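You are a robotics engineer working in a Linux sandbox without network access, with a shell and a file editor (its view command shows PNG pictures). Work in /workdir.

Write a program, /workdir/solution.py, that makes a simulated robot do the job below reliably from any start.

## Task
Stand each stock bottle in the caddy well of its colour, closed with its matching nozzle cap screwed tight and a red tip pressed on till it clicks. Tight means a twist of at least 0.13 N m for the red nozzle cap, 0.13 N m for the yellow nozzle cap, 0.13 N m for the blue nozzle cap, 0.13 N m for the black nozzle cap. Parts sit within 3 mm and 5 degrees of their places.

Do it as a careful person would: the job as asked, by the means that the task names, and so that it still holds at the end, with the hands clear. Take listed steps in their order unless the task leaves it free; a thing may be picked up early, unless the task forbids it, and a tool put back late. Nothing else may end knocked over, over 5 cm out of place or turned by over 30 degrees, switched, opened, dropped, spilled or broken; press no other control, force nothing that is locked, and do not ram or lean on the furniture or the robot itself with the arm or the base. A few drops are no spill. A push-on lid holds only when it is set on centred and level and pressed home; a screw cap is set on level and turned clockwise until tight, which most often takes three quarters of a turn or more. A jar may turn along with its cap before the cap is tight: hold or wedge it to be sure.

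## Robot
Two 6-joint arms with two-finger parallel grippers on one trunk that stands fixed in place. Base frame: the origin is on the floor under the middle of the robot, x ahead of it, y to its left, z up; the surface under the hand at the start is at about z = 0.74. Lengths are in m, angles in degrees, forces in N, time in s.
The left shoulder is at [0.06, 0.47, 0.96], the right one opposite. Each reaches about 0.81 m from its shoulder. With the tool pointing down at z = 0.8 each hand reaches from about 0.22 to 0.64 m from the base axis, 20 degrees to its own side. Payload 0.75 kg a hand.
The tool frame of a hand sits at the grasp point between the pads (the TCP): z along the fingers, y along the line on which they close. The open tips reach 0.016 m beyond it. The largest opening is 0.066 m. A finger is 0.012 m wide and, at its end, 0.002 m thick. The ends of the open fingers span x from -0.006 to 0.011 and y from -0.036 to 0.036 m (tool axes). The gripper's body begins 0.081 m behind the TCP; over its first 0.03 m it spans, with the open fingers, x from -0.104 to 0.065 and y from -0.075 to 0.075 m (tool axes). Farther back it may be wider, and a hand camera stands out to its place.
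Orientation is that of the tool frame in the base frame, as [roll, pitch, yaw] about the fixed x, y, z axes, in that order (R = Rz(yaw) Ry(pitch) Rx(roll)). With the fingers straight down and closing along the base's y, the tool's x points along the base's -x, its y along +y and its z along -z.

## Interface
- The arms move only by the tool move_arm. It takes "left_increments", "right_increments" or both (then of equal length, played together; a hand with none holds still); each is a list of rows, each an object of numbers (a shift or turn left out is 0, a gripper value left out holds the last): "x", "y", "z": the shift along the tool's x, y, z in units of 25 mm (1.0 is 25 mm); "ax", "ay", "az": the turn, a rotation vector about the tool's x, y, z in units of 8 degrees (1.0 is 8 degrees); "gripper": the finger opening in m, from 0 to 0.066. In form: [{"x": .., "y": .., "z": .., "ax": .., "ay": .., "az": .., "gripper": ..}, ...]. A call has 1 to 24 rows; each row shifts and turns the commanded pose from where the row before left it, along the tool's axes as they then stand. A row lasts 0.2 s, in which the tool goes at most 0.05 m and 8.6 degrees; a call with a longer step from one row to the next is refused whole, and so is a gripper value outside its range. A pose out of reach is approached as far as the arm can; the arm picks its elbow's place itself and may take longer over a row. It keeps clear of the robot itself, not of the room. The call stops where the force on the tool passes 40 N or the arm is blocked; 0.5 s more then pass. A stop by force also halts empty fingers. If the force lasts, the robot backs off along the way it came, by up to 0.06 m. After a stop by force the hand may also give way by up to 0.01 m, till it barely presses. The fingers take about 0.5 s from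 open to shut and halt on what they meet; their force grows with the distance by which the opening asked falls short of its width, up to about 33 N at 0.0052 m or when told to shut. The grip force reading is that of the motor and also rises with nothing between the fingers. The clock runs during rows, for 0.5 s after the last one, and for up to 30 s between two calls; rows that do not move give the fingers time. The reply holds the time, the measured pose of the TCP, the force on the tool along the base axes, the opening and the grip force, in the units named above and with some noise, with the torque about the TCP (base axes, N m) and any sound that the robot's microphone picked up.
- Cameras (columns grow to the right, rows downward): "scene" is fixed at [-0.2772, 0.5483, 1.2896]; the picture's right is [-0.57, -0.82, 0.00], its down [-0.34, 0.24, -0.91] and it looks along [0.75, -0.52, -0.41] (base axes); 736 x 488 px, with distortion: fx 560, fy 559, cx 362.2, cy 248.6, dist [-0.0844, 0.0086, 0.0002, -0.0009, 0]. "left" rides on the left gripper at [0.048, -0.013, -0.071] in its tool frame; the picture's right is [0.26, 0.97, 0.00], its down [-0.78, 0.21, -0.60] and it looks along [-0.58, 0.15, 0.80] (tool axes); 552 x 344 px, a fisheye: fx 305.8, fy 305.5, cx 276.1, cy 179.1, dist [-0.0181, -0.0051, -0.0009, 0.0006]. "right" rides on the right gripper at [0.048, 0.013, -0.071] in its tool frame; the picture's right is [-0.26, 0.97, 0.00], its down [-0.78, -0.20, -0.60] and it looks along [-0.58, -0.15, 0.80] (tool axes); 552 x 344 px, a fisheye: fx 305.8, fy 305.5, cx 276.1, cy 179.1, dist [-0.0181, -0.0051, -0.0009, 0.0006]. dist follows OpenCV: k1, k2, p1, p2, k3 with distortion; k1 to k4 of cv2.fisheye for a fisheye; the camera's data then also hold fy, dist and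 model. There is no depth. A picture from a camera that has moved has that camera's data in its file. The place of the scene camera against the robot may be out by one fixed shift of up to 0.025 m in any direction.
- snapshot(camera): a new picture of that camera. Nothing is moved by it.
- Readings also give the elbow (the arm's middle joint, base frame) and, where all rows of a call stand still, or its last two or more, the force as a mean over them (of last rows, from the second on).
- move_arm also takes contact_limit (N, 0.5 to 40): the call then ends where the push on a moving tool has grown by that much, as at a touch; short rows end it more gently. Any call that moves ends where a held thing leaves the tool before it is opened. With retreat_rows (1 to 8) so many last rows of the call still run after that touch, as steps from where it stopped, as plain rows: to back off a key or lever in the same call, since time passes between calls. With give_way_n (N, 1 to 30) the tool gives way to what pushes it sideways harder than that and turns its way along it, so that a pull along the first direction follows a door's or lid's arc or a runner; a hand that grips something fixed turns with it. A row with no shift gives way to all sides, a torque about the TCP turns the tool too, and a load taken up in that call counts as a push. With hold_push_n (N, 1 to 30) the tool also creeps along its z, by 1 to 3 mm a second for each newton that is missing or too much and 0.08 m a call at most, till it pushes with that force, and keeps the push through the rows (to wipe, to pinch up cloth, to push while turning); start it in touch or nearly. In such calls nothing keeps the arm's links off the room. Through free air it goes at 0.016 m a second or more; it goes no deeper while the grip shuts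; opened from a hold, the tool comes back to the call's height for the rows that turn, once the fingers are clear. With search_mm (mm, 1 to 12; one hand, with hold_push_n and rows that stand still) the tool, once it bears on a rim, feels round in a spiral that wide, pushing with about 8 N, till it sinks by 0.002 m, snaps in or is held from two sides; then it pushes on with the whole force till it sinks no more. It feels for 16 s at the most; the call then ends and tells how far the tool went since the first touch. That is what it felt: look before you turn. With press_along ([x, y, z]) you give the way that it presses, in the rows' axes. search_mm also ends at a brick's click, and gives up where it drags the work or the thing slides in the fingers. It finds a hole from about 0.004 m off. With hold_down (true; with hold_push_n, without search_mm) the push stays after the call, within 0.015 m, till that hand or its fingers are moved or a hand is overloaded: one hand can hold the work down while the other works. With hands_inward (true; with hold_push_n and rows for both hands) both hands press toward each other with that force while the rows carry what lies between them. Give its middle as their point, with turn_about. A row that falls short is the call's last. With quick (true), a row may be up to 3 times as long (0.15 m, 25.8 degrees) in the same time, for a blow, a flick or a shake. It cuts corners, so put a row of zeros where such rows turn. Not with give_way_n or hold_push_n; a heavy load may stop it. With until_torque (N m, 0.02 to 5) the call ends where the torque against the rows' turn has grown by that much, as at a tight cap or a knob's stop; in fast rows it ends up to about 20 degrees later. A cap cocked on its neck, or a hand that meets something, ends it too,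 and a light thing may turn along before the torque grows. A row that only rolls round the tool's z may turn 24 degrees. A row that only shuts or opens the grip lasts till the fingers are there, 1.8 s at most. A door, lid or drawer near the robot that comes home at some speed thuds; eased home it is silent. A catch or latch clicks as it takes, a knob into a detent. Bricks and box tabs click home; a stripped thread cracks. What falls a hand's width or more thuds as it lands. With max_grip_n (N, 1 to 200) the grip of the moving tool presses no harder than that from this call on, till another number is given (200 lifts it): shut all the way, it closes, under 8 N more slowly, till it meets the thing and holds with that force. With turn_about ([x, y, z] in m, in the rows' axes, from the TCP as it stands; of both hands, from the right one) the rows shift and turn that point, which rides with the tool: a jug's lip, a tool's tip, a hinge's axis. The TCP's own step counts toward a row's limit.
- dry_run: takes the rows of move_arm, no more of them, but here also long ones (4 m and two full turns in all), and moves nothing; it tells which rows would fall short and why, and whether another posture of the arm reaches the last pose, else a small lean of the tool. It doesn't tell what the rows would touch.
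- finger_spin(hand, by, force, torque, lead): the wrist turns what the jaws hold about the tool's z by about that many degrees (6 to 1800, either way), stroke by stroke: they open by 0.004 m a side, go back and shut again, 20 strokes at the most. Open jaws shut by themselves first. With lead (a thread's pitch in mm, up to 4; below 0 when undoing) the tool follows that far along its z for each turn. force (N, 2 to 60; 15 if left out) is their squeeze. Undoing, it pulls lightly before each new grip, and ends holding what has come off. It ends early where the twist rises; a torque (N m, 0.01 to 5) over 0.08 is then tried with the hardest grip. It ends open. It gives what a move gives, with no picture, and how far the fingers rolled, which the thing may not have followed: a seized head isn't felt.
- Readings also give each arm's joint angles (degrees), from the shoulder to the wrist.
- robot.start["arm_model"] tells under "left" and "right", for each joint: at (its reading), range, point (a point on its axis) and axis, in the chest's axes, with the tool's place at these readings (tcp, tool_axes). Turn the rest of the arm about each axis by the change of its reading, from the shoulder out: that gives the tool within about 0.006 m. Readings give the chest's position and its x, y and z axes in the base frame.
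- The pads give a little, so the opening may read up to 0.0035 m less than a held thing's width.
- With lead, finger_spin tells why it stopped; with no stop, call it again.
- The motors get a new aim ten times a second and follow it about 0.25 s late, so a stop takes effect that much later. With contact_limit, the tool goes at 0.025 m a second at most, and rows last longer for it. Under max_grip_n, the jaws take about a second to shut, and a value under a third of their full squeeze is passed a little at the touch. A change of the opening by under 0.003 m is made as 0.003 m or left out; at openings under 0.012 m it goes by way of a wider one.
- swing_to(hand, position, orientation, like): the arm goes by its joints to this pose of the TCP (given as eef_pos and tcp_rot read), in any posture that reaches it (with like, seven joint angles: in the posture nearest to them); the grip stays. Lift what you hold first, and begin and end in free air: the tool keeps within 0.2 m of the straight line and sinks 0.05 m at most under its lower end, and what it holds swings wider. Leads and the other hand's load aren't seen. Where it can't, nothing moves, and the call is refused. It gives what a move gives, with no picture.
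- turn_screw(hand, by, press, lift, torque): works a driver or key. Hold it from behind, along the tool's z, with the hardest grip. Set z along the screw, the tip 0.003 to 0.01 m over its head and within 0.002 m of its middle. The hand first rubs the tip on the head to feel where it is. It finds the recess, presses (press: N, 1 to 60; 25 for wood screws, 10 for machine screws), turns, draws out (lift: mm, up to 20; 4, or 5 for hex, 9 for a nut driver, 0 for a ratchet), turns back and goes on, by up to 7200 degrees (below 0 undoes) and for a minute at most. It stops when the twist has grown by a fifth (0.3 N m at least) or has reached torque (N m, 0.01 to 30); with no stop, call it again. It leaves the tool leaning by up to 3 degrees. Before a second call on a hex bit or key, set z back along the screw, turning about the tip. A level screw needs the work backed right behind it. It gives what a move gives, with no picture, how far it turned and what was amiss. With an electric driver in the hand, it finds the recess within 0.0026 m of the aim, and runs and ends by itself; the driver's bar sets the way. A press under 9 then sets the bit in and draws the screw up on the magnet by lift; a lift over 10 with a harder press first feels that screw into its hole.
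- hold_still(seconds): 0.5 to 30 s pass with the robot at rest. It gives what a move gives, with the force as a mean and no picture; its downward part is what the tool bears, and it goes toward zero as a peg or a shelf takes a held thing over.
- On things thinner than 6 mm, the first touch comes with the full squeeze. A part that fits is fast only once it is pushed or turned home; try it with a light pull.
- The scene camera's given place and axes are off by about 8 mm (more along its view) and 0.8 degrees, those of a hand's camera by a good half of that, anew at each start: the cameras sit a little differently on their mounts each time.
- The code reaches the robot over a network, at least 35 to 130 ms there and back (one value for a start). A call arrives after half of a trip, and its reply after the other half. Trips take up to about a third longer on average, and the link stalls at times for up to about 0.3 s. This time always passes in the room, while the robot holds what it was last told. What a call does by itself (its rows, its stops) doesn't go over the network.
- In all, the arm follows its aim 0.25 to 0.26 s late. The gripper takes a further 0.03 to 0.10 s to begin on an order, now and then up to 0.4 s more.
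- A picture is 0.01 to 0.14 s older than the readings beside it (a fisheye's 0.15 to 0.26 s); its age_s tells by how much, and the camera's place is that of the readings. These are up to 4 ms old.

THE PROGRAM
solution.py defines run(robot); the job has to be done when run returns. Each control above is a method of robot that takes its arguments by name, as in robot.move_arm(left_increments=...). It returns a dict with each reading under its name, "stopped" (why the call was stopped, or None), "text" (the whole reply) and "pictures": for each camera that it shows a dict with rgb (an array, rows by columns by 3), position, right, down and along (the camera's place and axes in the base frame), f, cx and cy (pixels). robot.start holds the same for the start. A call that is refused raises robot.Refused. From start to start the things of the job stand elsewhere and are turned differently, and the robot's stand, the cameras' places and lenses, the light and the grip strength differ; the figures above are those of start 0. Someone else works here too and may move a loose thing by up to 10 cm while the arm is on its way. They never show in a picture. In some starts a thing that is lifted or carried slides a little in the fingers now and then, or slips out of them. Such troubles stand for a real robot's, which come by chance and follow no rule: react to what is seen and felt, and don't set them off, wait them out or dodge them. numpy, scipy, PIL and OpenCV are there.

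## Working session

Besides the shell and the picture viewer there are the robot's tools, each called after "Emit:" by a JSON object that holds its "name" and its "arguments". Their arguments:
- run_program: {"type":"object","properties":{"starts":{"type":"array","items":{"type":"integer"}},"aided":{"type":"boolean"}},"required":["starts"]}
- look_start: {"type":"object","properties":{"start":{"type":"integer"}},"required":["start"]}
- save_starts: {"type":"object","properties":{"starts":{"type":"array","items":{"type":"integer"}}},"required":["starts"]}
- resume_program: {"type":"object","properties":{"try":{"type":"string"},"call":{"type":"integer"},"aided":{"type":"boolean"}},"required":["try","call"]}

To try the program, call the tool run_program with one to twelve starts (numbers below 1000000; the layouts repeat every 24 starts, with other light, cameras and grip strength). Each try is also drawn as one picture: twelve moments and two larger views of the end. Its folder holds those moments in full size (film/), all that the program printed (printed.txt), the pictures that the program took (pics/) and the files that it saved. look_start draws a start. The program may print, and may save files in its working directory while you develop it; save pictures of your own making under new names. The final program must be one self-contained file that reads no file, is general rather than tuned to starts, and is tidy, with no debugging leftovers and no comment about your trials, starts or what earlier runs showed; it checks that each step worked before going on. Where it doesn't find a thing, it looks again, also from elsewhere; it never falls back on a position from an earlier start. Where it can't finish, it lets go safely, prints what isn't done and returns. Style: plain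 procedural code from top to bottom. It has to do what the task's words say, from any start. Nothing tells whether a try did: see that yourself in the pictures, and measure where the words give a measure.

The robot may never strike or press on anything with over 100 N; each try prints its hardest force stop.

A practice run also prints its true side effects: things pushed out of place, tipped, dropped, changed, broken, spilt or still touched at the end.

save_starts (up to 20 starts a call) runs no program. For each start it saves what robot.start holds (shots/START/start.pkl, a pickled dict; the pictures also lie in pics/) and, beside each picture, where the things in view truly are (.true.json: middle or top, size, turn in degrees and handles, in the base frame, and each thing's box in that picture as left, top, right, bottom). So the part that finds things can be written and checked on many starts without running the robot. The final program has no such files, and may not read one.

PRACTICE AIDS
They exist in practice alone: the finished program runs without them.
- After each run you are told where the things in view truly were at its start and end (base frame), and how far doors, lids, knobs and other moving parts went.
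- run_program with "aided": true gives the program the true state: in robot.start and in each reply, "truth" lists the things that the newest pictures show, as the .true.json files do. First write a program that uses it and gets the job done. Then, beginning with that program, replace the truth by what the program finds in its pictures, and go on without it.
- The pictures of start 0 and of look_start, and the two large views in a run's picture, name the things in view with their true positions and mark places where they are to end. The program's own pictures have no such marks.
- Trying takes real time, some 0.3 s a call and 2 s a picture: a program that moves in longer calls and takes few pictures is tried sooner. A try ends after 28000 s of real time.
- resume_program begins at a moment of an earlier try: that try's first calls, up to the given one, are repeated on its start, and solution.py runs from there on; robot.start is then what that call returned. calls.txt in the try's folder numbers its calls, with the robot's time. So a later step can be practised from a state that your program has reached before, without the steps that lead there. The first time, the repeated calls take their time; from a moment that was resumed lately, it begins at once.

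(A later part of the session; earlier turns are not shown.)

```bash
cd /workdir && cat src/a_base.py src/b_motion.py
```

```text
import itertools

import cv2
import numpy as np
from scipy import ndimage
from scipy.spatial.transform import Rotation

DEG = np.pi / 180
EX, EY, EZ = np.eye(3)
HANDS = ("left", "right")
COLOURS = ("red", "yellow", "blue", "black")

# The arms: shoulder, upper arm, forearm, wrist to TCP.
SHOULDER = {"left": np.array([0.06, 0.47, 0.96]), "right": np.array([0.06, -0.47, 0.96])}
UPPER_ARM = np.array([0.05955, 0.0, 0.3])
FOREARM = 0.3
HAND_LENGTH = 0.1997
JOINT_LOW = np.array([-120, -100, 22, -170, -101, -170]) * DEG
JOINT_HIGH = np.array([120, 67, 160, 170, 122, 170]) * DEG
COMPLIANCE = np.array([1.33, 0.216, 0.252, 5.5, 1.55, 5.5]) * DEG
DROOP = np.array([0.0, 0.163, 0.165, 1.4, 0.65, 1.4]) * DEG
STICTION = np.array([0.24, 0.59, 0.43, 0.07, 0.1, 0.3]) * DEG
OPEN = 0.066
# How far off the six joint readings, the shoulder's place and the shift and turn of the camera's mount may be.
ERROR_SPREAD = np.r_[np.array([0.8, 0.5, 0.5, 2.5, 1.5, 2.5]) * DEG, [0.002] * 3, 0.003, 0.003, 0.005, [0.4 * DEG] * 3]

# Cross sections of a finger: along the tool's x, outward from the gap, along the tool's z.
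FINGER_END = np.array([[8.3, 0, 15.7], [8.3, 1.65, 15.7], [-1.6, 1.65, 15.7], [-1.6, 0, 15.7]]) / 1000
FINGER_ROOT = np.array([[22, 5.5, -40], [19.2, 26.7, -40], [-12.5, 26.7, -40], [-21.5, 5.5, -40]]) / 1000
FINGER_HEEL = np.array([[33, 6, -52], [31, 42, -52], [-26, 42, -80], [-30, 6, -70], [30, 42, -68]]) / 1000

TABLE_Z = 0.74
BOARD_HALF = np.array([0.32, 0.1])
BOARD_Z = 0.749
CADDY_HALF = np.array([0.152, 0.044])
CADDY_HEIGHT = 0.048
WELL_RADIUS = 0.0265
WELLS = np.array([[k * 0.075, 0.008, 0.0] for k in (-1.5, -0.5, 0.5, 1.5)])
MARK_OFFSET = np.array([0.0, -0.04, 0.0])

# The parts are solids of revolution: height and radius along the outline, and the height of the coloured part.
PROFILE = {"bottle": np.array([[0, 0], [0, 22], [3.5, 25.2], [118, 25.3], [140, 25.3], [145.5, 21.5], [149, 15.4], [162, 15], [162, 0]]) / 1000,
           "cap": np.array([[0, 0], [0, 18.2], [1, 19.1], [13, 19.1], [15, 16.6], [15, 6.3], [20, 6], [20, 3.8], [33.5, 2], [33.5, 0]]) / 1000,
           "tip": np.array([[0, 0], [0, 7], [1, 7], [2.5, 6.1], [16.5, 5.7], [19, 4.2], [20, 2.5], [20, 0]]) / 1000}
RADIUS = {"bottle": 0.0254, "cap": 0.0188, "tip": 0.0062}
BODY = {"bottle": 0.118, "cap": 0.015, "tip": 0.02}


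# ---------------------------------------------------------------- geometry

def unit(v):
    v = np.asarray(v, float)
    return v / (np.linalg.norm(v, axis=-1, keepdims=True) + 1e-12)


def norm(v):
    return np.linalg.norm(v, axis=-1)


def wrap(a):
    return (a + np.pi) % (2 * np.pi) - np.pi


def turn(vector):
    return Rotation.from_rotvec(vector).as_matrix()


def turn_vector(R):
    return Rotation.from_matrix(R).as_rotvec()


def about(axis, angle):
    """Rotation matrices about axis 0, 1 or 2, for one angle or an array of them."""
    angle = np.asarray(angle, float)
    i, j = (axis + 1) % 3, (axis + 2) % 3
    R = np.zeros(angle.shape + (3, 3))
    R[..., axis, axis] = 1
    R[..., i, i] = R[..., j, j] = np.cos(angle)
    R[..., j, i] = np.sin(angle)
    R[..., i, j] = -R[..., j, i]
    return R


def turn_onto(a, b):
    """The least rotation that takes direction a to direction b."""
    axis = np.cross(a, b)
    if norm(axis) < 1e-9:
        axis = np.cross(a, EX if abs(a[0]) < 0.9 else EY) * 1e-9
    return turn(unit(axis * 1e6) * np.arctan2(norm(axis), np.dot(a, b)))


def angle_between(a, b):
    return np.arccos(np.clip(np.sum(unit(a) * unit(b), -1), -1, 1))


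def tool_axes(heading, lean, spin):
    """Tool pointing down, then leant towards the heading and spun about itself (degrees)."""
    return about(2, np.multiply(heading, DEG)) @ about(1, np.pi - np.multiply(lean, DEG)) @ about(2, np.multiply(spin, DEG))


# ---------------------------------------------------------------- kinematics

def chain(base, q):
    """Elbow, wrist, TCP, tool axes and the six joint axes for joint angles q (any leading shape)."""
    q = np.asarray(q, float)
    waist = about(2, q[..., 0])
    upper = waist @ about(1, q[..., 1])
    fore = upper @ about(1, q[..., 2])
    rolled = fore @ about(2, q[..., 3])
    R = rolled @ about(1, q[..., 4]) @ about(2, q[..., 5])
    elbow = base + upper @ UPPER_ARM
    wrist = elbow + fore[..., 2] * FOREARM
    axes = np.stack([waist[..., 2], waist[..., 1], waist[..., 1], fore[..., 2], rolled[..., 1], R[..., 2]], -2)
    return elbow, wrist, wrist + R[..., 2] * HAND_LENGTH, R, axes


def forward(base, q):
    return chain(base, q)[2:4]


def inverse(base, p, R, near=None):
    """Joint angles for a tool pose, NaN out of reach; the wrist posture nearest to near, else the plain one."""
    w = p - R[..., 2] * HAND_LENGTH - base
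    length, offset = norm(UPPER_ARM), np.arctan2(UPPER_ARM[0], UPPER_ARM[2])
    c = (norm(w) ** 2 - length ** 2 - FOREARM ** 2) / (2 * length * FOREARM)
    bend = np.arccos(np.where(np.abs(c) < 1, c, np.nan))
    rise = np.arctan2(norm(w[..., :2]), w[..., 2]) - np.arctan2(FOREARM * np.sin(bend), length + FOREARM * np.cos(bend))
    waist = np.arctan2(w[..., 1], w[..., 0])
    M = np.swapaxes(about(2, waist) @ about(1, rise + bend), -1, -2) @ R
    roll = np.arctan2(M[..., 1, 2], M[..., 0, 2])
    pitch = np.arccos(np.clip(M[..., 2, 2], -1, 1))
    total = np.arctan2(M[..., 1, 0] - M[..., 0, 1], M[..., 0, 0] + M[..., 1, 1])
    a = np.stack([waist, rise - offset, bend + offset, roll, pitch, wrap(total - roll)], -1)
    b = np.stack([waist, rise - offset, bend + offset, wrap(roll + np.pi), -pitch, wrap(total - roll + np.pi)], -1)
    if near is None:
        first = np.abs(a[..., 3]) <= np.pi / 2
    else:
        first = np.abs(a - near).sum(-1) <= np.abs(b - near).sum(-1)
    return np.where(first[..., None], a, b)


def joint_twists(base, q, origin):
    """How the point origin moves and turns with each joint: a 6 by 6 matrix, a column a joint."""
    elbow, wrist, _, _, axes = chain(base, q)
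    points = np.array([base, base, elbow, wrist, wrist, wrist])
    return np.hstack([np.cross(axes, origin - points), axes]).T


def sag(q):
    """By how much each joint gives under the arm's own weight."""
    elbow, wrist, tcp, R, axes = chain(np.zeros(3), q)
    masses = [(1, 0.79, 0.68 * elbow), (2, 0.32, elbow + 0.35 * (wrist - elbow)),
              (3, 0.53, elbow + 0.87 * (wrist - elbow)), (5, 0.6, tcp + R @ [-0.008, 0, -0.11])]
    points = [np.zeros(3), np.zeros(3), elbow, wrist, wrist, wrist]
    return DROOP * [sum(axes[j] @ np.cross(at - points[j], -9.81 * kg * EZ) for last, kg, at in masses if j <= last)
                         for j in range(6)]


def joint_signs(hand):
    return np.array([-1, 1, 1, -1, 1, -1] if hand == "left" else [1] * 6)


def read_pose(reply, hand):
    return np.array(reply[hand + "_eef_pos"], float), Rotation.from_euler("xyz", reply[hand + "_tcp_rot"], degrees=True).as_matrix()


def read_joints(reply, hand):
    """The joint angles that belong to the pose as read, which has more digits than the angles have."""
    coarse = np.array(reply[hand + "_joint angles"])[[0, 1, 3, 4, 5, 6]] * joint_signs(hand) * DEG
    p, R = read_pose(reply, hand)
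    q = coarse.copy()
    for _ in range(2):
        at, axes = forward(SHOULDER[hand], q)
        J = joint_twists(SHOULDER[hand], q, at) * np.array([5, 5, 5, 1, 1, 1])[:, None]
        miss = np.r_[(p - at) * 5, turn_vector(R @ axes.T)]
        q += np.linalg.solve(J.T @ J + 0.02 * np.eye(6), J.T @ miss + 0.02 * (coarse - q))
    return q


def other_hand(hand):
    return HANDS[1 - HANDS.index(hand)]


# ---------------------------------------------------------------- moving

DEAD_ZONE = np.array([0.03, 0.03, 0.04, 0.12, 0.1, 0.3]) * DEG
FINGER_BALLS = np.array([[-0.6, 0.8, 14.7, 1], [7.3, 0.8, 14.7, 1], [-0.8, 2.8, 8, 2.4], [7.5, 2.8, 8, 2.4], [-2.5, 5, 0, 3.8], [9, 5, 0, 3.8],
                         [-4, 7.5, -10, 5.5], [10.5, 7.5, -10, 5.5], [-6, 11, -22, 8], [12.5, 11, -22, 8],
                         [-8, 16, -38, 12], [15, 16, -38, 12], [-10, 22, -60, 18], [15, 22, -60, 18]]) / 1000
job = {}
world = {}
things = []
arms = {hand: dict(base=SHOULDER[hand], offsets=np.zeros(6), mount=np.zeros(6), balance=np.float32([0.95, 1, 1.08]),
                   slack=np.zeros(6), pressing=None, held=None, grip=None) for hand in HANDS}


def require(condition, complaint):
    if not condition:
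        raise RuntimeError(complaint)


def take_in(reply):
    """Keeps the readings of a reply, and moves held parts along with their hands."""
    job["reply"] = reply
    job["heard"] = job.get("heard", "") + str(reply.get("heard", ""))
    for hand, arm in arms.items():
        arm["read"], arm["width"] = read_joints(reply, hand), reply[hand + "_opening"]
        if arm["held"]:
            p, R = tool_pose(hand)
            put(arm["held"], p + R @ arm["grip"][0], R @ arm["grip"][1])
    return reply


def put(thing, p, axis):
    """Notes where a part is, and with it the parts that are fixed on it."""
    thing["p"], thing["axis"] = p, axis
    for rider, height in thing["riders"]:
        put(rider, p + height * axis, axis)


def joints(hand):
    return arms[hand]["read"] + arms[hand]["offsets"]


def tool_pose(hand):
    return forward(arms[hand]["base"], joints(hand))


def rows_through(poses):
    """The rows that lead from pose to pose; a step too long for one row is split."""
    rows = []
    for (p, R), (to, axes) in zip(poses, poses[1:]):
        spin = turn_vector(R.T @ axes)
        count = int(max(norm(to - p) / 0.048, norm(spin) / (8.4 * DEG))) + 1
        for k in range(count):
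            shift = (to - p) @ R @ turn(spin * k / count)
            rows.append(dict(zip(("x", "y", "z", "ax", "ay", "az"), (np.r_[shift / 0.025, spin / (8 * DEG)] / count).tolist())))
    return rows


def send(hand, rows, **options):
    """Plays rows in calls of allowed length; ends at the first call that is stopped."""
    for first in range(0, len(rows), 24):
        reply = take_in(job["robot"].move_arm(**{hand + "_increments": rows[first:first + 24]}, **options))
        if reply["stopped"]:
            break
    return reply


def follow(hand, path, lead=1.0, touching=False, **options):
    """Runs through joint angles, a row each, aiming ahead by what the joints lose to weight and stiction.

    In free air the way starts from the readings; after a call that ends touching, from where that call aimed.
    """
    arm = arms[hand]
    require(np.isfinite(path).all(), f"the {hand} arm does not reach far enough")
    last, slack = joints(hand) if arm["pressing"] is None else arm["pressing"], arm["slack"]
    aims = [last - arm["offsets"] - sag(last) + slack]
    for q in path:
        moving = np.abs(q - last) > DEAD_ZONE
        slack = np.where(moving, np.sign(q - last) * STICTION, slack)
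        last = np.where(moving, q, last)
        aims.append(last - arm["offsets"] - sag(last) + arm["slack"] + lead * (slack - arm["slack"]))
    reply = send(hand, rows_through(list(zip(*forward(SHOULDER[hand], aims)))), **options)
    if reply["stopped"]:
        arm.update(pressing=None, slack=np.zeros(6))
    elif touching:
        arm.update(pressing=last, slack=slack)
    else:
        arm.update(pressing=None, slack=np.clip(aims[-1] + sag(last) - arm["read"], -STICTION, STICTION))
    return reply


def press(hand, steps, **options):
    """Runs through tool poses, each with a force that the soft joints are to exert there."""
    base, path, q = arms[hand]["base"], [], joints(hand)
    for p, R, force in steps:
        q = inverse(base, p, R, q)
        path.append(q + COMPLIANCE * (force @ joint_twists(base, q, p)[:3]))
    return follow(hand, path, touching=True, **options)


def paced(hand, path, speed):
    """A dense joint path thinned to one point a row, gentle at both ends; speed 1 is near a row's limit."""
    require(np.isfinite(path).all(), f"the {hand} arm does not reach far enough")
    path = np.vstack([joints(hand), path])
    p, R = forward(arms[hand]["base"], path)
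    spin = np.arccos(np.clip((np.einsum("nij,nij->n", R[1:], R[:-1]) - 1) / 2, -1, 1))
    steps = np.max([norm(np.diff(p, axis=0)) / 0.035, spin / (7 * DEG), np.abs(np.diff(path, axis=0)).max(1) / (12 * DEG)], 0)
    way = np.r_[0, np.cumsum(steps + 1e-9)]
    count = int(np.ceil(way[-1] / speed))
    shares = np.ones(count) if count < 3 else np.r_[0.4, np.ones(count), 0.6, 0.25]
    marks = np.cumsum(shares) / shares.sum() * way[-1]
    return np.stack([np.interp(marks, way, path[:, j]) for j in range(6)], 1)


def straight_path(hand, start, p, R, count=12):
    """Joint angles along the straight line from the joint angles start to a tool pose."""
    base = arms[hand]["base"]
    p0, R0 = forward(base, start)
    spin, path = turn_vector(R @ R0.T), [start]
    for share in np.arange(1, count + 1) / count:
        path.append(inverse(base, p0 + share * (p - p0), turn(share * spin) @ R0, path[-1]))
    return np.array(path[1:])


def glide(hand, p, R, speed=0.5, **options):
    return follow(hand, paced(hand, straight_path(hand, joints(hand), p, R), speed), **options)


def settle(hand, p, R, within=0.0008, tries=3):
    """Corrects the tool's pose until the readings agree with it."""
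    for _ in range(tries):
        at, axes = tool_pose(hand)
        if norm(at - p) < within and norm(turn_vector(axes @ R.T)) < within * 15:
            return True
        q = inverse(arms[hand]["base"], p, R, joints(hand))
        follow(hand, np.vstack([paced(hand, [q], 0.5), q]), lead=0.85)
    return norm(tool_pose(hand)[0] - p) < 2 * within


def set_fingers(hand, width, **options):
    return send(hand, [{"gripper": float(width)}], **options)


def hand_balls(width):
    """Balls that fill the hand, in the tool's frame: rows of centre and radius."""
    balls = [[0.049, y, -0.074, 0.017] for y in (-0.013, 0.013)] + [[0.04, 0, -0.092, 0.018]]
    balls += [[x, y, -0.092, 0.016] for x in (-0.016, 0.02) for y in (-0.06, -0.03, 0, 0.03, 0.06)]
    balls += [[-0.085, y, -0.12, 0.027] for y in (-0.008, 0.008)] + [[-0.05, 0, -0.125, 0.028]]
    balls += [[0, 0, -0.122, 0.034], [0, 0, -0.16, 0.034], [0, 0, -0.2, 0.036]]
    for side in (1, -1):
        for x, out, z, radius in FINGER_BALLS:
            balls.append([x, side * (width / 2 + out), z, radius])
    return np.array(balls)


def arm_balls(hand, q, width):
    """Centres and radii of balls that fill hand, forearm and upper arm."""
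    base = arms[hand]["base"]
    elbow, wrist, p, R, _ = chain(base, q)
    balls = hand_balls(width)
    limbs = [wrist + share * (elbow - wrist) for share in np.linspace(0.15, 1, 7)] + [base + share * (elbow - base) for share in (0.2, 0.4, 0.6, 0.8)]
    centres = np.concatenate([p[..., None, :] + balls[:, :3] @ np.swapaxes(R, -1, -2), np.stack(limbs, -2)], -2)
    return centres, np.r_[balls[:, 3], [0.036] * 6, [0.05] * 5]
```

```bash
cd /workdir && cat src/f_plan.py exp/e10.py t14.py mk.sh src/log.py off.py
```

```text
# ---------------------------------------------------------------- keeping clear

# The parts as cylinders: from, to, radius.
CYLINDERS = {"bottle": ((0, 0.143, 0.0254), (0.143, 0.162, 0.0165)), "cap": ((0, 0.015, 0.019), (0.015, 0.034, 0.006)), "tip": ((0, 0.02, 0.0065),)}
# Heights and radii of balls that cover a carried part.
LOAD_BALLS = {"bottle": [(z, 0.028) for z in (0.014, 0.04, 0.07, 0.1, 0.128)] + [(0.152, 0.019)], "cap": [(0.01, 0.021), (0.029, 0.006)], "tip": [(0.01, 0.012)]}
OVER_BOTTLES = 0.95
BACK_OFF = 0.045
PARKING = {"left": (0.24, 0.42, 1.08), "right": (0.24, -0.42, 1.08)}


def family(thing):
    """A part and the parts that are fixed on it."""
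    return [thing] + [part for rider, _ in thing["riders"] for part in family(rider)]


def stack_heights(thing, height=0.0):
    return [(thing["kind"], height)] + [entry for rider, rise in thing["riders"] for entry in stack_heights(rider, height + rise)]


def box_gap(centres, pose, low, high):
    local = (centres - pose[0]) @ pose[1]
    beyond = np.maximum(low - local, local - high)
    return norm(np.maximum(beyond, 0)) + np.minimum(beyond.max(-1), 0)


def part_gap(centres, kind, p, axis):
    height = np.einsum("...i,...i", centres - p, axis)
    off = np.sqrt(np.maximum(np.einsum("...i,...i", centres - p, centres - p) - height ** 2, 0))
    beyond = [(np.maximum(low - height, height - high), off - radius) for low, high, radius in CYLINDERS[kind]]
    return np.min([np.hypot(np.maximum(a, 0), np.maximum(b, 0)) + np.minimum(np.maximum(a, b), 0) for a, b in beyond], 0)


def gaps(centres, radii, left_out=(), arm=None):
    """The room between sets of balls and each obstacle; the first is the zone where the leaflet may stand."""
    board = world.get("board", (np.array([0.4, 0, BOARD_Z]), np.eye(3)))
    easel = board[0] + [0.125, 0.025, -0.009], about(1, 20 * DEG)
    found = [box_gap(centres, easel, [0, -0.29, -0.1], [0.2, 0.29, 0.29]),
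             box_gap(centres, (np.zeros(3), np.eye(3)), [-1, -0.62, 0], [0.18, 0.62, 0.835]),
             centres[..., 2] - (TABLE_Z if sum(thing["kind"] == "bottle" for thing in things) == 4 else OVER_BOTTLES)]
    if "board" in world:
        found.append(box_gap(centres, board, [*-BOARD_HALF, -0.1], [*BOARD_HALF, 0.001]))
        found.append(box_gap(centres, world["caddy"], [*-CADDY_HALF, -0.1], [*CADDY_HALF, 0]))
    found += [part_gap(centres, thing["kind"], thing["p"], thing["axis"]) for thing in other_things(*left_out)]
    if arm:
        theirs, sizes = arm_balls(arm, joints(arm), arms[arm]["width"])
        squares = np.sum(centres ** 2, -1)[..., None] - 2 * centres @ theirs.T + np.sum(theirs ** 2, -1)
        found.append((np.sqrt(np.abs(squares)) - sizes).min(-1) - 0.004)
    return np.stack([(gap - radii).min(-1) for gap in found], -1)


def arm_gaps(hand, q, width, left_out=(), both=True, loaded=False):
    centres, radii = arm_balls(hand, q, width)
    radii = 1.15 * radii + 0.001
    if loaded:
        p, R = forward(arms[hand]["base"], q)
        heights, sizes = np.array([(rise + z, size) for kind, rise in stack_heights(arms[hand]["held"]) for z, size in LOAD_BALLS[kind]]).T
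        load = arms[hand]["grip"][0] + heights[:, None] * arms[hand]["grip"][1]
        centres, radii = np.concatenate([centres, p[..., None, :] + load @ np.swapaxes(R, -1, -2)], -2), np.r_[radii, sizes]
    return gaps(centres, radii, left_out, other_hand(hand) if both else None)


def posture_cost(q):
    """Grows near the ends of the joints' ranges and the stretched wrist; infinite beyond them."""
    spare = np.minimum(q - JOINT_LOW, JOINT_HIGH - q)
    cost = np.exp(-np.abs(spare) / (8 * DEG)).sum(-1) + 3 * np.exp(-np.abs(q[..., 4]) / (10 * DEG)) + 0.3 * q[..., 3] ** 2
    return np.where((spare > 0).all(-1) & (np.abs(q[..., 4]) > 6 * DEG), cost, np.inf)


def crowding_cost(room):
    cost = np.exp(-np.maximum(room[..., 1:], 0) / 0.006).sum(-1) + np.maximum(0.02 - room[..., 0], 0) * 40
    return np.where((room[..., 1:] > 0).all(-1), cost, np.inf)


def raised(hand, q, height):
    p, R = forward(arms[hand]["base"], q)
    return np.vstack([q, straight_path(hand, q, p + height * EZ, R, int(height / 0.01))]) if height else q[None]


def find_way(hand, goal):
    """A joint path to goal that keeps clear of everything: direct, over raised ends or by way of chance postures."""
    arm, start, chance = arms[hand], joints(hand), np.random.default_rng(0)
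    left_out = family(arm["held"]) if arm["held"] else ()
    lifts = [(raised(hand, start, up), raised(hand, goal, down)[::-1]) for up in (0, 0.06, 0.12, 0.2) for down in (0, 0.06, 0.12, 0.2)]
    lifts = [pair for pair in lifts if np.isfinite(np.vstack(pair)).all()]
    for margin, tries in ((0.02, 0), (0.02, 120), (0.008, 400)):
        ways = [np.vstack(pair) for pair in lifts]
        for out, back in (lifts[k] for k in chance.integers(len(lifts), size=tries)):
            via = (out[-1] + back[0]) / 2 + chance.normal([0, -0.2, 0, 0, 0, 0], [0.25, 0.25, 0.25, 0.3, 0.4, 0.6])
            ways.append(np.vstack([out, np.clip(via, JOINT_LOW, JOINT_HIGH), back]))
        marks = [np.r_[0, np.cumsum(np.abs(np.diff(way, axis=0)) @ [0.5, 0.5, 0.35, 0.15, 0.2, 0.06] + 1e-9)] for way in ways]
        for way, mark in sorted(zip(ways, marks), key=lambda entry: entry[1][-1]):
            dense = np.linspace(0, mark[-1], int(mark[-1] / 0.02) + 4)
            path = np.stack([np.interp(dense, mark, way[:, j]) for j in range(6)], 1)
            room = arm_gaps(hand, path, arm["width"], left_out, loaded=bool(left_out))
            ends = room[[0, -1]] - 0.2 * np.abs(room[[0, -1]]) - 0.001
            away = np.maximum(np.stack([dense, dense[::-1]]) - 0.05, 0)[..., None] * 0.1
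            if (room > np.minimum(margin, (ends[:, None] + away).min(0))).all():
                return path
    return None


def check_hold(hand):
    """Notices when the held part has left the fingers."""
    arm = arms[hand]
    if arm["held"] and arm["width"] < 1.3 * RADIUS[arm["held"]["kind"]] - 0.002:
        thing, arm["held"] = arm["held"], None
        things[:] = other_things(*family(thing))
        raise RuntimeError(f"the {name(thing)} has slipped out of the fingers")


def travel(hand, goal):
    for _ in range(3):
        if np.abs(joints(hand) - goal).max() < 3 * DEG:
            return
        path = find_way(hand, goal)
        require(path is not None, f"the {hand} arm finds no free way")
        reply = follow(hand, paced(hand, path, 0.7 if arms[hand]["held"] else 1.0))
        if reply["stopped"]:
            take_in(job["robot"].hold_still(seconds=1))
        check_hold(hand)
        require(not reply["stopped"], f"the {hand} arm was stopped: {reply['stopped']}")
        if norm(tool_pose(hand)[0] - forward(arms[hand]["base"], goal)[0]) < 0.015 and abs(joints(hand)[3] - goal[3]) < 30 * DEG:
            return
    raise RuntimeError(f"the {hand} arm does not get where it is sent")


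def park(hand):
    if not arms[hand]["held"]:
        travel(hand, inverse(arms[hand]["base"], np.array(PARKING[hand]), tool_axes(0, 0, 0)))


# ---------------------------------------------------------------- choosing grasps and views

def grasps(kind):
    """Rows of: height on the part, angle of its axis to the hand's, depth between the fingers, opening, cost."""
    if kind == "bottle":
        return np.array([(height, angle, depth, width, abs(abs(angle) - 40) / 100 + (width < 0.06) * 1.5)
                         for height in (0.07, 0.09, 0.11, 0.13) for depth, width in ((0.006, 0.065), (0.011, 0.057))
                         for angle in (0, 20, -20, 40, -40, 55, -55, 70, -70, 85, -85, 105, -105, 125, -125)])
    if kind == "cap":
        return np.array([(0.008, angle, depth, width, abs(angle) / 15 + (width < 0.05) + 300 * (depth - 0.01))
                         for depth in (0.01, 0.0125) for width in (0.054, 0.045)
                         for angle in (0, 10, -10, 20, -20, 40, -40, 65, -65, 90, -90, 110, -110)])
    return np.array([(0.011, angle, depth, width, abs(abs(angle) - 62) / 25 + (angle > 0) * 0.7 + (width < 0.02) + 600 * (depth - 0.012))
                     for depth in (0.012, 0.013, 0.014, 0.015) for width in (0.022, 0.018)
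                     for angle in (0, 25, -25, 50, -50, 58, -58, 66, -66, 75, -75, 85, -85, 100, -100, 115, -115, 130, -130)])


def grip_of(grasp):
    """A part's lower end and axis in the tool's frame, for one grasp or rows of them."""
    axis = about(1, -grasp[..., 1] * DEG) @ -EZ
    return np.array([0.0034, 0.0003, 0]) + grasp[..., 2:3] * EZ - grasp[..., 0:1] * axis, axis


def poses_round(p, axis, grip, count=36):
    """The tool poses all round an axis that bring the grip's point and axis to p and axis."""
    frame = about(2, np.arctan2(axis[1], axis[0])) @ about(1, np.arccos(np.clip(axis[2], -1, 1)))
    R = frame @ about(2, np.arange(count) * 2 * np.pi / count) @ (np.diag([1, -1, -1]) @ turn_onto(grip[1], -EZ))
    return p - R @ grip[0], R


def rate(hand, p, R, width, left_out, rise):
    """The cost of tool poses at a part, counting the way up by rise and the way back along the fingers."""
    base, both = arms[hand]["base"], arms[other_hand(hand)]["held"] is not None
    q = inverse(base, p, R)
    stages = [q, inverse(base, p + rise, R, q), inverse(base, p - BACK_OFF * R[..., 2], R, q)]
    cost = np.mean([posture_cost(stage) for stage in stages], 0) + 0.1 * np.abs(q[..., 5])
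    for stage, share in zip(stages, (1.0, 0.5, 0.5)):
        for opening in np.unique(width):
            left = np.isfinite(cost) & (width == opening)
            if left.any():
                cost[left] += share * crowding_cost(arm_gaps(hand, stage[left], opening, left_out, both))
    return cost


def rate_grasps(hand, thing, rows, p, axis, rise):
    """For each grasp the cost and the tool pose of the best way to have the part at p and axis."""
    at, R = map(np.array, zip(*[poses_round(p, axis, grip) for grip in zip(*grip_of(rows))]))
    cost = rate(hand, at, R, rows[:, 3:4], family(thing), rise)
    cost += (np.abs(R[..., 2, 1]) * (8 if thing["kind"] == "tip" else 1.5))
    best = np.arange(len(rows)), cost.argmin(1)
    return cost[best], at[best], R[best]


def plan_grasp(thing, hands, goal=None, rows=None):
    """The cheapest hand and grasp to take a part and bring it to a goal (place, axis, way in), or None."""
    rows = (grasps(thing["kind"]) if rows is None else rows).copy()
    body, (p, axis) = hand_balls(OPEN)[:-2 * len(FINGER_BALLS)], grip_of(rows)
    room = np.min([part_gap(body[:, None, :3], kind, p + rise * axis, axis) - body[:, 3:] for kind, rise in stack_heights(thing)], (0, 1))
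    if thing["kind"] == "bottle":
        upright = thing["axis"][2] > 0.9 and (goal is None or goal[1][2] > 0.9)
        rows[:, 4] += 8 * (0.13 - rows[:, 0]) if upright else 40 * np.abs(rows[:, 0] - 0.075)
    plans = []
    for hand in hands:
        left = rows[room > 0.006]
        cost, at, R = rate_grasps(hand, thing, left, thing["p"], thing["axis"], 0.03 * EZ)
        cost, usable = cost + left[:, 4], np.isfinite(cost)
        if goal is not None and usable.any():
            cost[usable] += rate_grasps(hand, thing, left[usable], *goal)[0]
        if np.isfinite(cost).any():
            best = cost.argmin()
            plans.append(dict(cost=cost[best], hand=hand, grasp=left[best], p=at[best], R=R[best]))
    return min(plans, key=lambda plan: plan["cost"], default=None)


def plan_view(hand, point, left_out, distances, across=None):
    """Joint angles from which the hand's camera has a free view of a point, if asked at right angles to across."""
    side = 1 if hand == "left" else -1
    grip = np.array([0.049, -0.013 * side, -0.071]), unit([0.39, -0.1 * side, -0.914])
    ways = np.vstack([np.cos(rise) * ring_directions(18) + np.sin(rise) * EZ for rise in np.array([20, 35, 50, 70]) * DEG])
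    sight = gaps(point + ways[:, None] * np.linspace(0.05, max(distances), 12)[:, None], 0.008, left_out, other_hand(hand))[:, 1:]
    sight[:, 1] = 1
    best = np.inf, None
    for rank, distance in enumerate(distances):
        free = ways[sight.min(1) > 0]
        if len(free) == 0:
            break
        q = inverse(arms[hand]["base"], *map(np.array, zip(*[poses_round(point + distance * way, way, grip, 12) for way in free])))
        cost = posture_cost(q) + 0.2 * np.abs(q - joints(hand)).sum(-1) + 0.5 * rank
        cost += (3 * (1 - free[:, 2]) if across is None else 4 * np.abs(free @ across) + 2 * free[:, 2])[:, None]
        q, cost = q[np.isfinite(cost)], cost[np.isfinite(cost)]
        if len(q):
            cost += crowding_cost(arm_gaps(hand, q, OPEN) - 0.015)
            best = min(best, (cost.min(), q[cost.argmin()]), key=lambda entry: entry[0])
    return best[1]
SURVEY = ((0.22, 0.16, 1.01, -10, 20, 10), (0.49, 0.43, 1.04, -20, 50, -170), (0.51, 0.04, 1.01, -20, 40, -120), (0.56, 0.34, 1.1, -80, 50, 130),
          (0.28, 0.0, 1.03, -80, 0, -100), (0.39, 0.43, 1.02, -100, 50, -130), (0.46, 0.38, 1.03, -40, -10, 70), (0.32, 0.0, 1.01, 0, 60, -120))
def run(robot):
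    job['robot']=robot=_Log(robot); take_in(robot.start); shots=[]
    park('right')
    for hand, side in zip(HANDS, (1, -1)):
        for x, y, z, heading, lean, spin in SURVEY:
            q=inverse(arms[hand]["base"], np.array([x, side * y, z]), tool_axes(side * heading, lean, side * spin))
            travel(hand, q); e=np.abs(joints(hand)-q).max()/DEG
            if e>1.5: print('off',hand,x,y,(joints(hand)-q)/DEG)
            shots.append(take_shot(hand))
        park(hand)
    print(job['reply']['t'],calibrate(shots),job.get('agreement'))
from off import *
exec(open('exp/e10.py').read())
L=rl.load(7,53,False); take_in(L[0][3]); print(grip_of(np.array([.01,55,.01])))
for hand, side in zip(HANDS[::-1], (-1, 1)):
    for x, y, z, heading, lean, spin in SURVEY+((.24,.42,1.08,0,0,0),):
        q=inverse(arms[hand]["base"], np.array([x, side * y, z]), tool_axes(side * heading, lean, side * spin))
        t0=time.process_time(); P=find_way(hand,q); g=arm_gaps(hand,P,OPEN)
        print(hand,len(P),len(paced(hand,P,1)),g.min(0)*1000,g[-1]*1000,'%.2f'%(time.process_time()-t0)); arms[hand]['read']=q
#!/bin/bash
cd /workdir; cat src/[a-f]_*.py src/log.py exp/$1.py > solution.py; python3 -c "import ast;ast.parse(open('solution.py').read())"
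import pickle as _pk, time as _tm
class _Log:
    def __init__(s,robot):
        s._r=robot; s.start=robot.start; s.Refused=robot.Refused; s._f=open('log.pkl','wb'); s._n=0; s._w('start',{},robot.start)
    def _w(s,name,kw,r):
        r2=dict(r); r2['pictures']={c:{k:(cv2.imencode('.png',v[:,:,::-1])[1] if k=='rgb' else v) for k,v in p.items()} for c,p in r.get('pictures',{}).items()}
        _pk.dump((s._n,name,kw,r2,_tm.time()),s._f); s._f.flush(); s._n+=1
    def note(s,name,**kw):
        _pk.dump((s._n-1,'note:'+name,kw,{},_tm.time()),s._f); s._f.flush()
    def __getattr__(s,name):
        def f(**kw):
            r=getattr(s._r,name)(**kw); s._w(name,kw,r); return r
        return f
import pickle,sys,rl,time,glob
from mont import mont
for f in sorted(glob.glob('/workdir/src/[a-g]_*.py')): exec(compile(open(f).read(),f,'exec'))
np.set_printoptions(linewidth=200,suppress=True,precision=2)
def reset():
    world.clear(); things.clear(); job.clear()
    for h in HANDS: arms[h].update(base=SHOULDER[h],offsets=np.zeros(6),mount=np.zeros(6),balance=np.float32([0.95,1,1.08]),held=None)
def loadshots(run,st):
    L=rl.load(run,st); out=[]
    for e in rl.shots(L):
        if e['hand']=='scene': continue
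        take_in(e['read']); s=make_shot(e['hand'],e['pic']); s['n']=e['n']; s['truth']=e['truth']; out.append(s)
    return L,out
def bgr(s): return np.clip(s['image'],0,255).astype(np.uint8)[:,:,::-1].copy()
def dots(im,s,X,col=(0,255,0)):
    for u in project(s,np.reshape(X,(-1,3))):
        if np.abs(u).max()<2000: cv2.circle(im,tuple(np.round(u*16).astype(int).tolist()),14,col,-1,cv2.LINE_AA,4)
```

```bash
cd /workdir && cat src/c_camera.py src/d_calib.py
```

```text
# ---------------------------------------------------------------- pictures

def take_shot(hand):
    take_in(job["robot"].hold_still(seconds=0.5))
    return make_shot(hand, job["robot"].snapshot(camera=hand)["pictures"][hand])


def make_shot(hand, picture):
    p, R = forward(SHOULDER[hand], arms[hand]["read"])
    axes = np.array([picture["right"], picture["down"], picture["along"]], float).T
    shot = dict(hand=hand, reads={name: arms[name]["read"] for name in HANDS}, width=arms[hand]["width"],
                given=((picture["position"] - p) @ R, R.T @ axes), dist=np.array(picture["dist"], float),
                focus=np.array([picture["f"], picture["fy"]]), middle=np.array([picture["cx"], picture["cy"]]),
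                image=cv2.GaussianBlur(np.asarray(picture["rgb"], np.float32), (0, 0), 0.7))
    place_camera(shot)
    return shot


def mount(shot):
    """The shot as seen from the tool's frame."""
    arm = arms[shot["hand"]]
    return dict(shot, at=shot["given"][0] + arm["mount"][:3], axes=turn(arm["mount"][3:]) @ shot["given"][1])


def place_camera(shot):
    arm, local = arms[shot["hand"]], mount(shot)
    p, R = shot["tool"] = forward(arm["base"], shot["reads"][shot["hand"]] + arm["offsets"])
    shot["at"], shot["axes"] = p + R @ local["at"], R @ local["axes"]


def project(shot, points):
    seen = (points - shot["at"]) @ shot["axes"]
    off = np.hypot(seen[..., 0], seen[..., 1]) + 1e-12
    angle = np.arctan2(off, seen[..., 2])
    square, k = np.minimum(angle, 1.4) ** 2, shot["dist"]
    bent = angle * (1 + square * (k[0] + square * (k[1] + square * (k[2] + square * k[3]))))
    return shot["middle"] + shot["focus"] * seen[..., :2] * (bent / off)[..., None]


def pixel_slopes(shot, points):
    """Pixels of the points, and how they move with the points."""
    pixels = project(shot, points + np.vstack([np.zeros(3), np.eye(3) * 1e-4])[:, None])
    return pixels[0], np.moveaxis(pixels[1:] - pixels[0], 0, -1) * 1e4


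def sample(image, pixels):
    """The image at the pixels, zero outside it."""
    count = pixels.size // 2
    flat = np.zeros((count // 256 + 1, 256, 2), np.float32)
    flat.reshape(-1, 2)[:count] = pixels.reshape(-1, 2)
    values = cv2.remap(image, flat, None, cv2.INTER_LINEAR)
    return values.reshape((-1,) + image.shape[2:])[:count].reshape(pixels.shape[:-1] + image.shape[2:])


def blot(mask, shot, corners, margin=2):
    """Takes the convex body with these corners out of the mask."""
    points = (corners[:, None] + np.linspace(0, 1, 7)[:, None, None, None] * (corners - corners[:, None])).reshape(-1, 3) \
        if len(corners) <= 16 else corners
    points = points[unit(points - shot["at"]) @ shot["axes"][:, 2] > 0.1]
    if len(points) > 2:
        hull = cv2.convexHull(np.round(project(shot, points)).astype(np.int32))
        cv2.fillConvexPoly(mask, hull, 0)
        cv2.polylines(mask, [hull], True, 0, 2 * margin + 1)


def finger_points(points, side, width):
    return points * [1, side, 1] + [0, side * width / 2 + 0.0003, 0]


def clear_view(shot):
    """A mask of the pixels that neither the own fingers nor the other arm cover."""
    mask = np.ones(shot["image"].shape[:2], np.float32)
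    local = mount(shot)
    for side in (1, -1):
        for near, far in ((0, 0.25), (0.25, 0.5), (0.5, 0.75), (0.75, 1.0)):
            slices = [FINGER_END + share * (FINGER_ROOT - FINGER_END) for share in (near, far)]
            blot(mask, local, finger_points(np.vstack(slices), side, shot["width"]), 3)
        blot(mask, local, finger_points(np.vstack([FINGER_ROOT, FINGER_HEEL]), side, shot["width"]), 3)
    other = other_hand(shot["hand"])
    centres, radii = arm_balls(other, shot["reads"][other] + arms[other]["offsets"], OPEN)
    distance = norm(centres - shot["at"])
    ahead = (centres - shot["at"]) @ shot["axes"][:, 2] > 0.2 * distance
    for (u, v), size in zip(project(shot, centres[ahead]), ((radii + 0.006) / distance)[ahead]):
        cv2.circle(mask, (int(u), int(v)), int(1.15 * size * shot["focus"][0]), 0, -1)
    return mask


def ramp(value, low, high):
    return np.clip((value - low) / (high - low), 0, 1).astype(np.float32)


def colour_maps(shot):
    """For each colour, how much each pixel looks like it."""
    image = shot["image"] * arms[shot["hand"]]["balance"] + 6
    red, green, blue = np.moveaxis(image, 2, 0) / image.max(2)
    light = image.max(2) / np.percentile(image.max(2)[shot["clear"] > 0], 75)
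    redness, yellowness = np.maximum(red - green, 0), green - blue
    return dict(red=ramp(redness - 1.5 * np.abs(yellowness), 0.08, 0.4),
                yellow=ramp(yellowness - 0.6 * redness, 0.17, 0.3),
                blue=ramp(-yellowness - redness, 0.08, 0.3),
                black=ramp(np.log(light), np.log(0.7), np.log(0.24)) * ramp(np.abs(yellowness), 0.22, 0.12) * ramp(redness, 0.4, 0.25),
                wood=np.maximum(ramp(red - blue, 0.08, 0.16) * ramp(redness, 0.55, 0.45), ramp(shot["image"][..., 1], 225, 245)),
                light=light)


def prepare(shot):
    place_camera(shot)
    shot["clear"] = clear_view(shot)
    shot["maps"] = colour_maps(shot)
    return shot


def line_points(a, b, spacing):
    count = max(2, int(norm(b - a) / spacing))
    return a + (np.arange(count)[:, None] + 0.5) / count * (b - a), np.tile(unit(b - a), (count, 1))


def ring_directions(count):
    angles = np.arange(count) * 2 * np.pi / count
    return np.stack([np.cos(angles), np.sin(angles), 0 * angles], 1)


def edge_misses(shot, points, along, outward, reach, origin, inside, clear=None, lenient=0.0, depth=0.0):
    """Seeks the edge across each outline point, up to reach pixels off.

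    The map inside is to fall across the edge, or from depth pixels within it; lenient is the weight of an edge where it does not.
    Gives how the misses change as the outline shifts and turns about origin, the misses and their weights;
    a point that is hidden has the weight -1.
    """
    pixels, slopes = pixel_slopes(shot, points)
    tangent = unit(np.einsum("nij,nj->ni", slopes, along))
    normal = tangent[:, ::-1] * [-1, 1]
    across = np.einsum("ni,nij->nj", normal, slopes)
    sign = np.where(np.sum(across * outward, 1) < 0, -1, 1)[:, None]
    normal, across = normal * sign, across * sign
    steps = np.arange(-reach - 2, reach + 2.01, 0.5)
    probes = pixels[:, None] + normal[:, None] * steps[:, None]
    profile = sample(shot["image"], probes + np.array([-1.2, 0, 1.2])[:, None, None, None] * tangent[:, None]).mean(0)
    strength = norm(profile[:, 2:] - profile[:, :-2])[:, 2:-2]
    free = sample(shot["clear"] if clear is None else clear, probes) > 0.99
    free = free[:, :-6] & free[:, 6:] & free[:, 3:-3]
    values, deeper = sample(inside, probes), sample(inside, probes - depth * normal[:, None])
    fits = np.maximum(ramp(values[:, :-6] - values[:, 6:], 0.0, 0.15), 0.8 * ramp(deeper[:, :-6] - values[:, 6:], 0.0, 0.15))
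    fits = np.maximum(fits, np.reshape(lenient, (-1, 1)))
    steps = steps[3:-3]
    merit = np.sqrt(strength) * fits * free * np.exp(-0.5 * (steps / reach) ** 2)
    merit[:, 1:-1] *= (strength[:, 1:-1] >= strength[:, 2:]) & (strength[:, 1:-1] >= strength[:, :-2])
    best, index = merit[:, 1:-1].argmax(1) + 1, np.arange(len(points))
    before, peak, after = (strength[index, best + k] for k in (-1, 0, 1))
    miss = steps[best] + 0.25 * np.clip((before - after) / (before - 2 * peak + after - 1e-9), -2, 2)
    weight = ramp(peak, 2, 8) * fits[index, best] * (merit[index, best] > 0)
    return np.hstack([across, np.cross(points - origin, across)]), miss, np.where(free[:, len(steps) // 2], weight, -1)


def robust_step(J, miss, weight, spread, wanted, reach):
    """The change that best removes the misses, drawn toward wanted within spread; stray misses count little."""
    change = np.zeros(J.shape[1])
    for k in range(6):
        scale = max(0.6, reach * 0.7 * 0.65 ** k)
        weights = 0.3 * np.maximum(weight, 0) / (1 + ((miss - J @ change) / scale) ** 2) ** 2 / min(scale, 1.5) ** 2
        change = np.linalg.solve(J.T @ (J * weights[:, None]) + np.diag(spread ** -2.0), J.T @ (miss * weights) + wanted / spread ** 2)
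    return change


# ---------------------------------------------------------------- the fixtures, and the arms' own errors

def box_corners(pose, low, high):
    return pose[0] + np.array(list(itertools.product(*zip(low, high)))) @ pose[1].T


def caddy_corners():
    return box_corners(world["caddy"], [*-CADDY_HALF, -CADDY_HEIGHT], [*CADDY_HALF, 0])


def rectangle_outline(half):
    """Points, tangents and outward directions round a rectangle."""
    corners = np.array([[i * half[0], j * half[1], 0] for i, j in ((1, -1), (1, 1), (-1, 1), (-1, -1), (1, -1))])
    points, along = map(np.vstack, zip(*[line_points(a, b, 0.01) for a, b in zip(corners, corners[1:])]))
    return points, along, np.cross(along, EZ)


def caddy_misses(shot, reach, origin, clear=None):
    p, R = world["caddy"]
    outward = np.tile(ring_directions(28), (4, 1))
    rims = np.repeat(WELLS, 28, 0) + WELL_RADIUS * outward, np.cross(EZ, outward), outward
    points, along, outward = (np.vstack(pair) @ R.T for pair in zip(rims, rectangle_outline(CADDY_HALF)))
    lenient = np.arange(len(points)) >= 4 * 28
    return edge_misses(shot, p + points, along, outward, reach, origin, -shot["maps"]["light"], clear, lenient)


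def board_misses(shot, reach, origin):
    p, R = world["board"]
    points, along, outward = (part @ R.T for part in rectangle_outline(BOARD_HALF))
    clear = shot["clear"].copy()
    blot(clear, shot, caddy_corners(), 4)
    J, miss, weight = edge_misses(shot, p + points, along, outward, reach, origin, -shot["maps"]["light"], clear)
    return J, miss, weight * (np.sum((p + points - shot["at"]) * outward, 1) > 0)


def finger_misses(shot, reach):
    """The outline of the open fingers in a shot, against the shift and turn of the camera's mount."""
    local, parts = mount(shot), []
    for side in (1, -1):
        end, root = (finger_points(corners, side, shot["width"]) for corners in (FINGER_END, FINGER_ROOT))
        for a, b, out in ((end[1], root[1], EX), (end[3], root[3], -EX), (end[0], end[3], EZ)):
            points, along = line_points(a, a + 0.85 * (b - a), 0.002)
            parts.append((points, along, np.tile(out, (len(points), 1))))
    clear = np.ones(shot["image"].shape[:2], np.float32)
    J, miss, weight = edge_misses(local, *map(np.vstack, zip(*parts)), reach, local["at"], -shot["image"].max(2) / 255, clear)
    return -J, miss, weight


def fingers_shot(shots):
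    """The brightest of several shots for each pixel, which leaves only the fingers dark."""
    shot = dict(shots[0], image=np.max([shot["image"] for shot in shots], 0))
    arm = arms[shot["hand"]]
    for reach in (30, 24, 16, 10, 6, 3):
        arm["mount"] += robust_step(*finger_misses(shot, reach), ERROR_SPREAD[9:] * [1, 1, 1, 0.01, 0.01, 0.01], -arm["mount"], reach)
    return shot


def find_wells(shot, height):
    """Places where a dark round hole shows in wood at this height."""
    step = 0.002
    grid = np.stack(np.meshgrid(np.arange(0.24, 0.74, step), np.arange(-0.42, 0.36, step), [height], indexing="ij"), -1)[:, :, 0]
    pixels = project(shot, grid)
    light = cv2.GaussianBlur(np.log(sample(shot["maps"]["light"], pixels) + 0.05), (0, 0), 1)
    wood = sample(shot["maps"]["wood"] * shot["clear"], pixels) > 0.5
    score = np.zeros(light.shape, np.float32)
    for direction in ring_directions(16)[:, :2]:
        outer, inner = (tuple(-np.round(direction * radius / step).astype(int)) for radius in (0.032, 0.021))
        rise = np.roll(light, outer, (0, 1)) - np.roll(light, inner, (0, 1))
        score += np.clip(rise / 0.25, -1, 1) * np.roll(wood, outer, (0, 1)) * np.roll(wood, inner, (0, 1)) / 16
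    score = cv2.GaussianBlur(score, (0, 0), 2)
    return grid[(score == cv2.dilate(score, np.ones((25, 25)))) & (score > 0.55)]


def sight_caddy(shot):
    """The caddy as one shot shows it, told by its holes and colour marks: merit, pose, and which well is seen where."""
    holes = find_wells(shot, BOARD_Z + CADDY_HEIGHT)
    if len(holes) == 0:
        return 0, None, []
    R = about(2, np.arange(0, 360, 3) * DEG)
    p = holes[:, None, None] - np.einsum("aij,kj->kai", R, WELLS)

    def shown(name, places):
        pixels = project(shot, p[..., None, :] + np.einsum("aij,kj->aki", R, places))
        return (2 * sample(shot["maps"][name], pixels) - 1) * sample(shot["clear"], pixels)

    wells = p[..., None, :] + np.einsum("aij,kj->aki", R, WELLS)
    gaps = norm(wells[..., None, :] - holes)
    merit = ramp(gaps.min(-1), 0.016, 0.004).sum(-1) + 0.3 * shown("wood", WELLS).sum(-1)
    for k in (0, 2):
        marks = WELLS[k] + MARK_OFFSET + np.array([[x, y, 0] for x in (-0.008, 0.008) for y in (-0.003, 0, 0.003)])
        merit = merit + shown(COLOURS[k], marks).max(-1)
    best = np.unravel_index(merit.argmax(), merit.shape)
    seen = [(k, project(shot, holes[gap.argmin()])) for k, gap in enumerate(gaps[best]) if gap.min() < 0.014]
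    return merit[best], (p[best], R[best[2]]), seen


def table_grid(step, height):
    return np.stack(np.meshgrid(np.arange(0.18, 0.86, step), np.arange(-0.62, 0.62, step), [height], indexing="ij"), -1)[:, :, 0]


def find_board(shots):
    """The grey board is where the wood of the table ends all round."""
    step = 0.004
    grid, votes, counts = table_grid(step, BOARD_Z - 0.001), 0, 0.5
    for shot in shots:
        clear, pixels = shot["clear"].copy(), project(shot, grid)
        blot(clear, shot, caddy_corners())
        votes = votes + sample((2 * shot["maps"]["wood"] - 1) * clear, pixels)
        counts = counts + sample(clear, pixels)
    offsets = np.stack(np.meshgrid(*[np.arange(-90, 91) * step] * 2, indexing="ij"), -1)
    found = []
    for yaw in np.arange(-110, -69, 2) * DEG:
        beyond = (np.abs(offsets @ about(2, yaw)[:2, :2]) - BOARD_HALF).max(-1)
        score = cv2.filter2D(np.float32(votes / counts), -1, np.float32(np.sign(beyond) * (np.abs(beyond) < 0.025)), borderType=cv2.BORDER_CONSTANT)
        found.append((score.max(), grid.reshape(-1, 3)[score.argmax()], about(2, yaw)))
    return max(found, key=lambda entry: entry[0])[1:]


def camera_twists(shot, origin):
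    """How the camera shifts and turns about origin with each of its arm's 15 errors."""
    arm, R = arms[shot["hand"]], shot["tool"][1]
    twists = np.zeros((6, 15))
    twists[:, :6] = joint_twists(arm["base"], shot["reads"][shot["hand"]] + arm["offsets"], origin)
    twists[:3, 6:9], twists[:3, 9:12] = np.eye(3), R
    twists[:3, 12:], twists[3:, 12:] = np.cross(R.T, origin - shot["at"]).T, R
    return twists


def shifted(pose, change, origin):
    R = turn(change[3:])
    return origin + R @ (pose[0] - origin) + change[:3], R @ pose[1]


def adjust(shots, sightings, fingers, reach):
    """One step that fits the errors of both arms and the poses of caddy and board to what the shots show."""
    origin, blocks = world["caddy"][0], []

    def add(hand, arm_part, miss, weight, column=0, own=0):
        J = np.zeros((len(miss), 42))
        J[:, column:column + 6] = own
        J[:, 15 * HANDS.index(hand):][:, :15] = arm_part
        blocks.append((J, miss, weight))

    for shot, column, (J, miss, weight) in sightings(origin):
        add(shot["hand"], -J @ camera_twists(shot, origin), miss, weight, column, J)
    for shot in fingers:
        J, miss, weight = finger_misses(shot, 3)
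        add(shot["hand"], np.hstack([np.zeros((len(J), 9)), J]), miss, weight)
    errors = [np.r_[arms[hand]["offsets"], arms[hand]["base"] - SHOULDER[hand], arms[hand]["mount"]] for hand in HANDS]
    level = np.r_[0, 0, BOARD_Z + CADDY_HEIGHT - origin[2], np.cross(world["caddy"][1][:, 2], EZ)]
    spread = np.r_[ERROR_SPREAD, ERROR_SPREAD, 0.05, 0.05, 0.003, 0.05, 0.05, 0.1, 0.05, 0.05, 1e-6, 1e-6, 1e-6, 0.1]
    change = robust_step(*map(np.concatenate, zip(*blocks)), spread, np.r_[-errors[0], -errors[1], level, np.zeros(6)], reach)
    for hand, error in zip(HANDS, errors + change[:30].reshape(2, 15)):
        arms[hand].update(offsets=error[:6], base=SHOULDER[hand] + error[6:9], mount=error[9:])
    world["caddy"] = shifted(world["caddy"], change[30:36], origin)
    if "board" in world:
        world["board"] = shifted(world["board"], change[36:], origin)
    for shot in shots:
        place_camera(shot)


def well_misses(shot, seen, origin):
    p, R = world["caddy"]
    points = p + WELLS[[k for k, _ in seen]] @ R.T
    pixels, slopes = pixel_slopes(shot, points)
    J = np.concatenate([slopes, np.cross((points - origin)[:, None], slopes)], -1)
    return J.reshape(-1, 6), (np.array([pixel for _, pixel in seen]) - pixels).ravel(), np.ones(2 * len(seen))


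def balance_colours(shots):
    """Sets each camera's gains so that the board looks grey."""
    p, R = world["board"]
    points = p + (np.random.default_rng(0).uniform(-0.9, 0.9, (400, 3)) * [*BOARD_HALF, 0]) @ R.T
    for hand in HANDS:
        seen = []
        for shot in shots:
            clear, pixels = shot["clear"].copy(), project(shot, points)
            blot(clear, shot, caddy_corners())
            if shot["hand"] == hand:
                seen.append(sample(shot["image"], pixels)[sample(clear, pixels) > 0.99])
        seen = np.vstack(seen) + 1
        arms[hand]["balance"] = np.float32(1 / np.median(seen / seen[:, 1:2], 0))


def calibrate(shots):
    """Finds caddy and board, and from them the errors of the arms' readings. Tells whether the shots then agree."""
    fingers = [fingers_shot([shot for shot in shots if shot["hand"] == hand]) for hand in HANDS]
    sighted = [(shot, *sight_caddy(prepare(shot))) for shot in shots]
    sighted = [entry for entry in sighted if entry[1] > 2.4]
    if min(sum(entry[0]["hand"] == hand for entry in sighted) for hand in HANDS) < 2:
        return False
    world["caddy"] = max(sighted, key=lambda entry: entry[1])[2]
    for reach in (60, 30, 12, 5):
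        adjust(shots, lambda origin: [(shot, 30, well_misses(shot, seen, origin)) for shot, _, _, seen in sighted], fingers, reach)
    world["board"] = find_board(shots)
    balance_colours(shots)
    world["board"] = find_board([prepare(shot) for shot in shots])
    for reach in (10, 8, 6, 4, 3, 2, 2):
        adjust(shots, lambda origin: [(shot, column, misses(shot, reach, origin)) for shot in shots
                                      for column, misses in ((30, caddy_misses), (36, board_misses))], fingers, reach)
    agreement = []
    for hand in HANDS:
        _, miss, weight = map(np.concatenate, zip(*[caddy_misses(shot, 3, shot["at"]) for shot in shots if shot["hand"] == hand]))
        agreement.append(np.mean(np.abs(miss[weight > 0.5]) < 1.2))
    job["agreement"] = agreement
    return min(agreement) > 0.75
```

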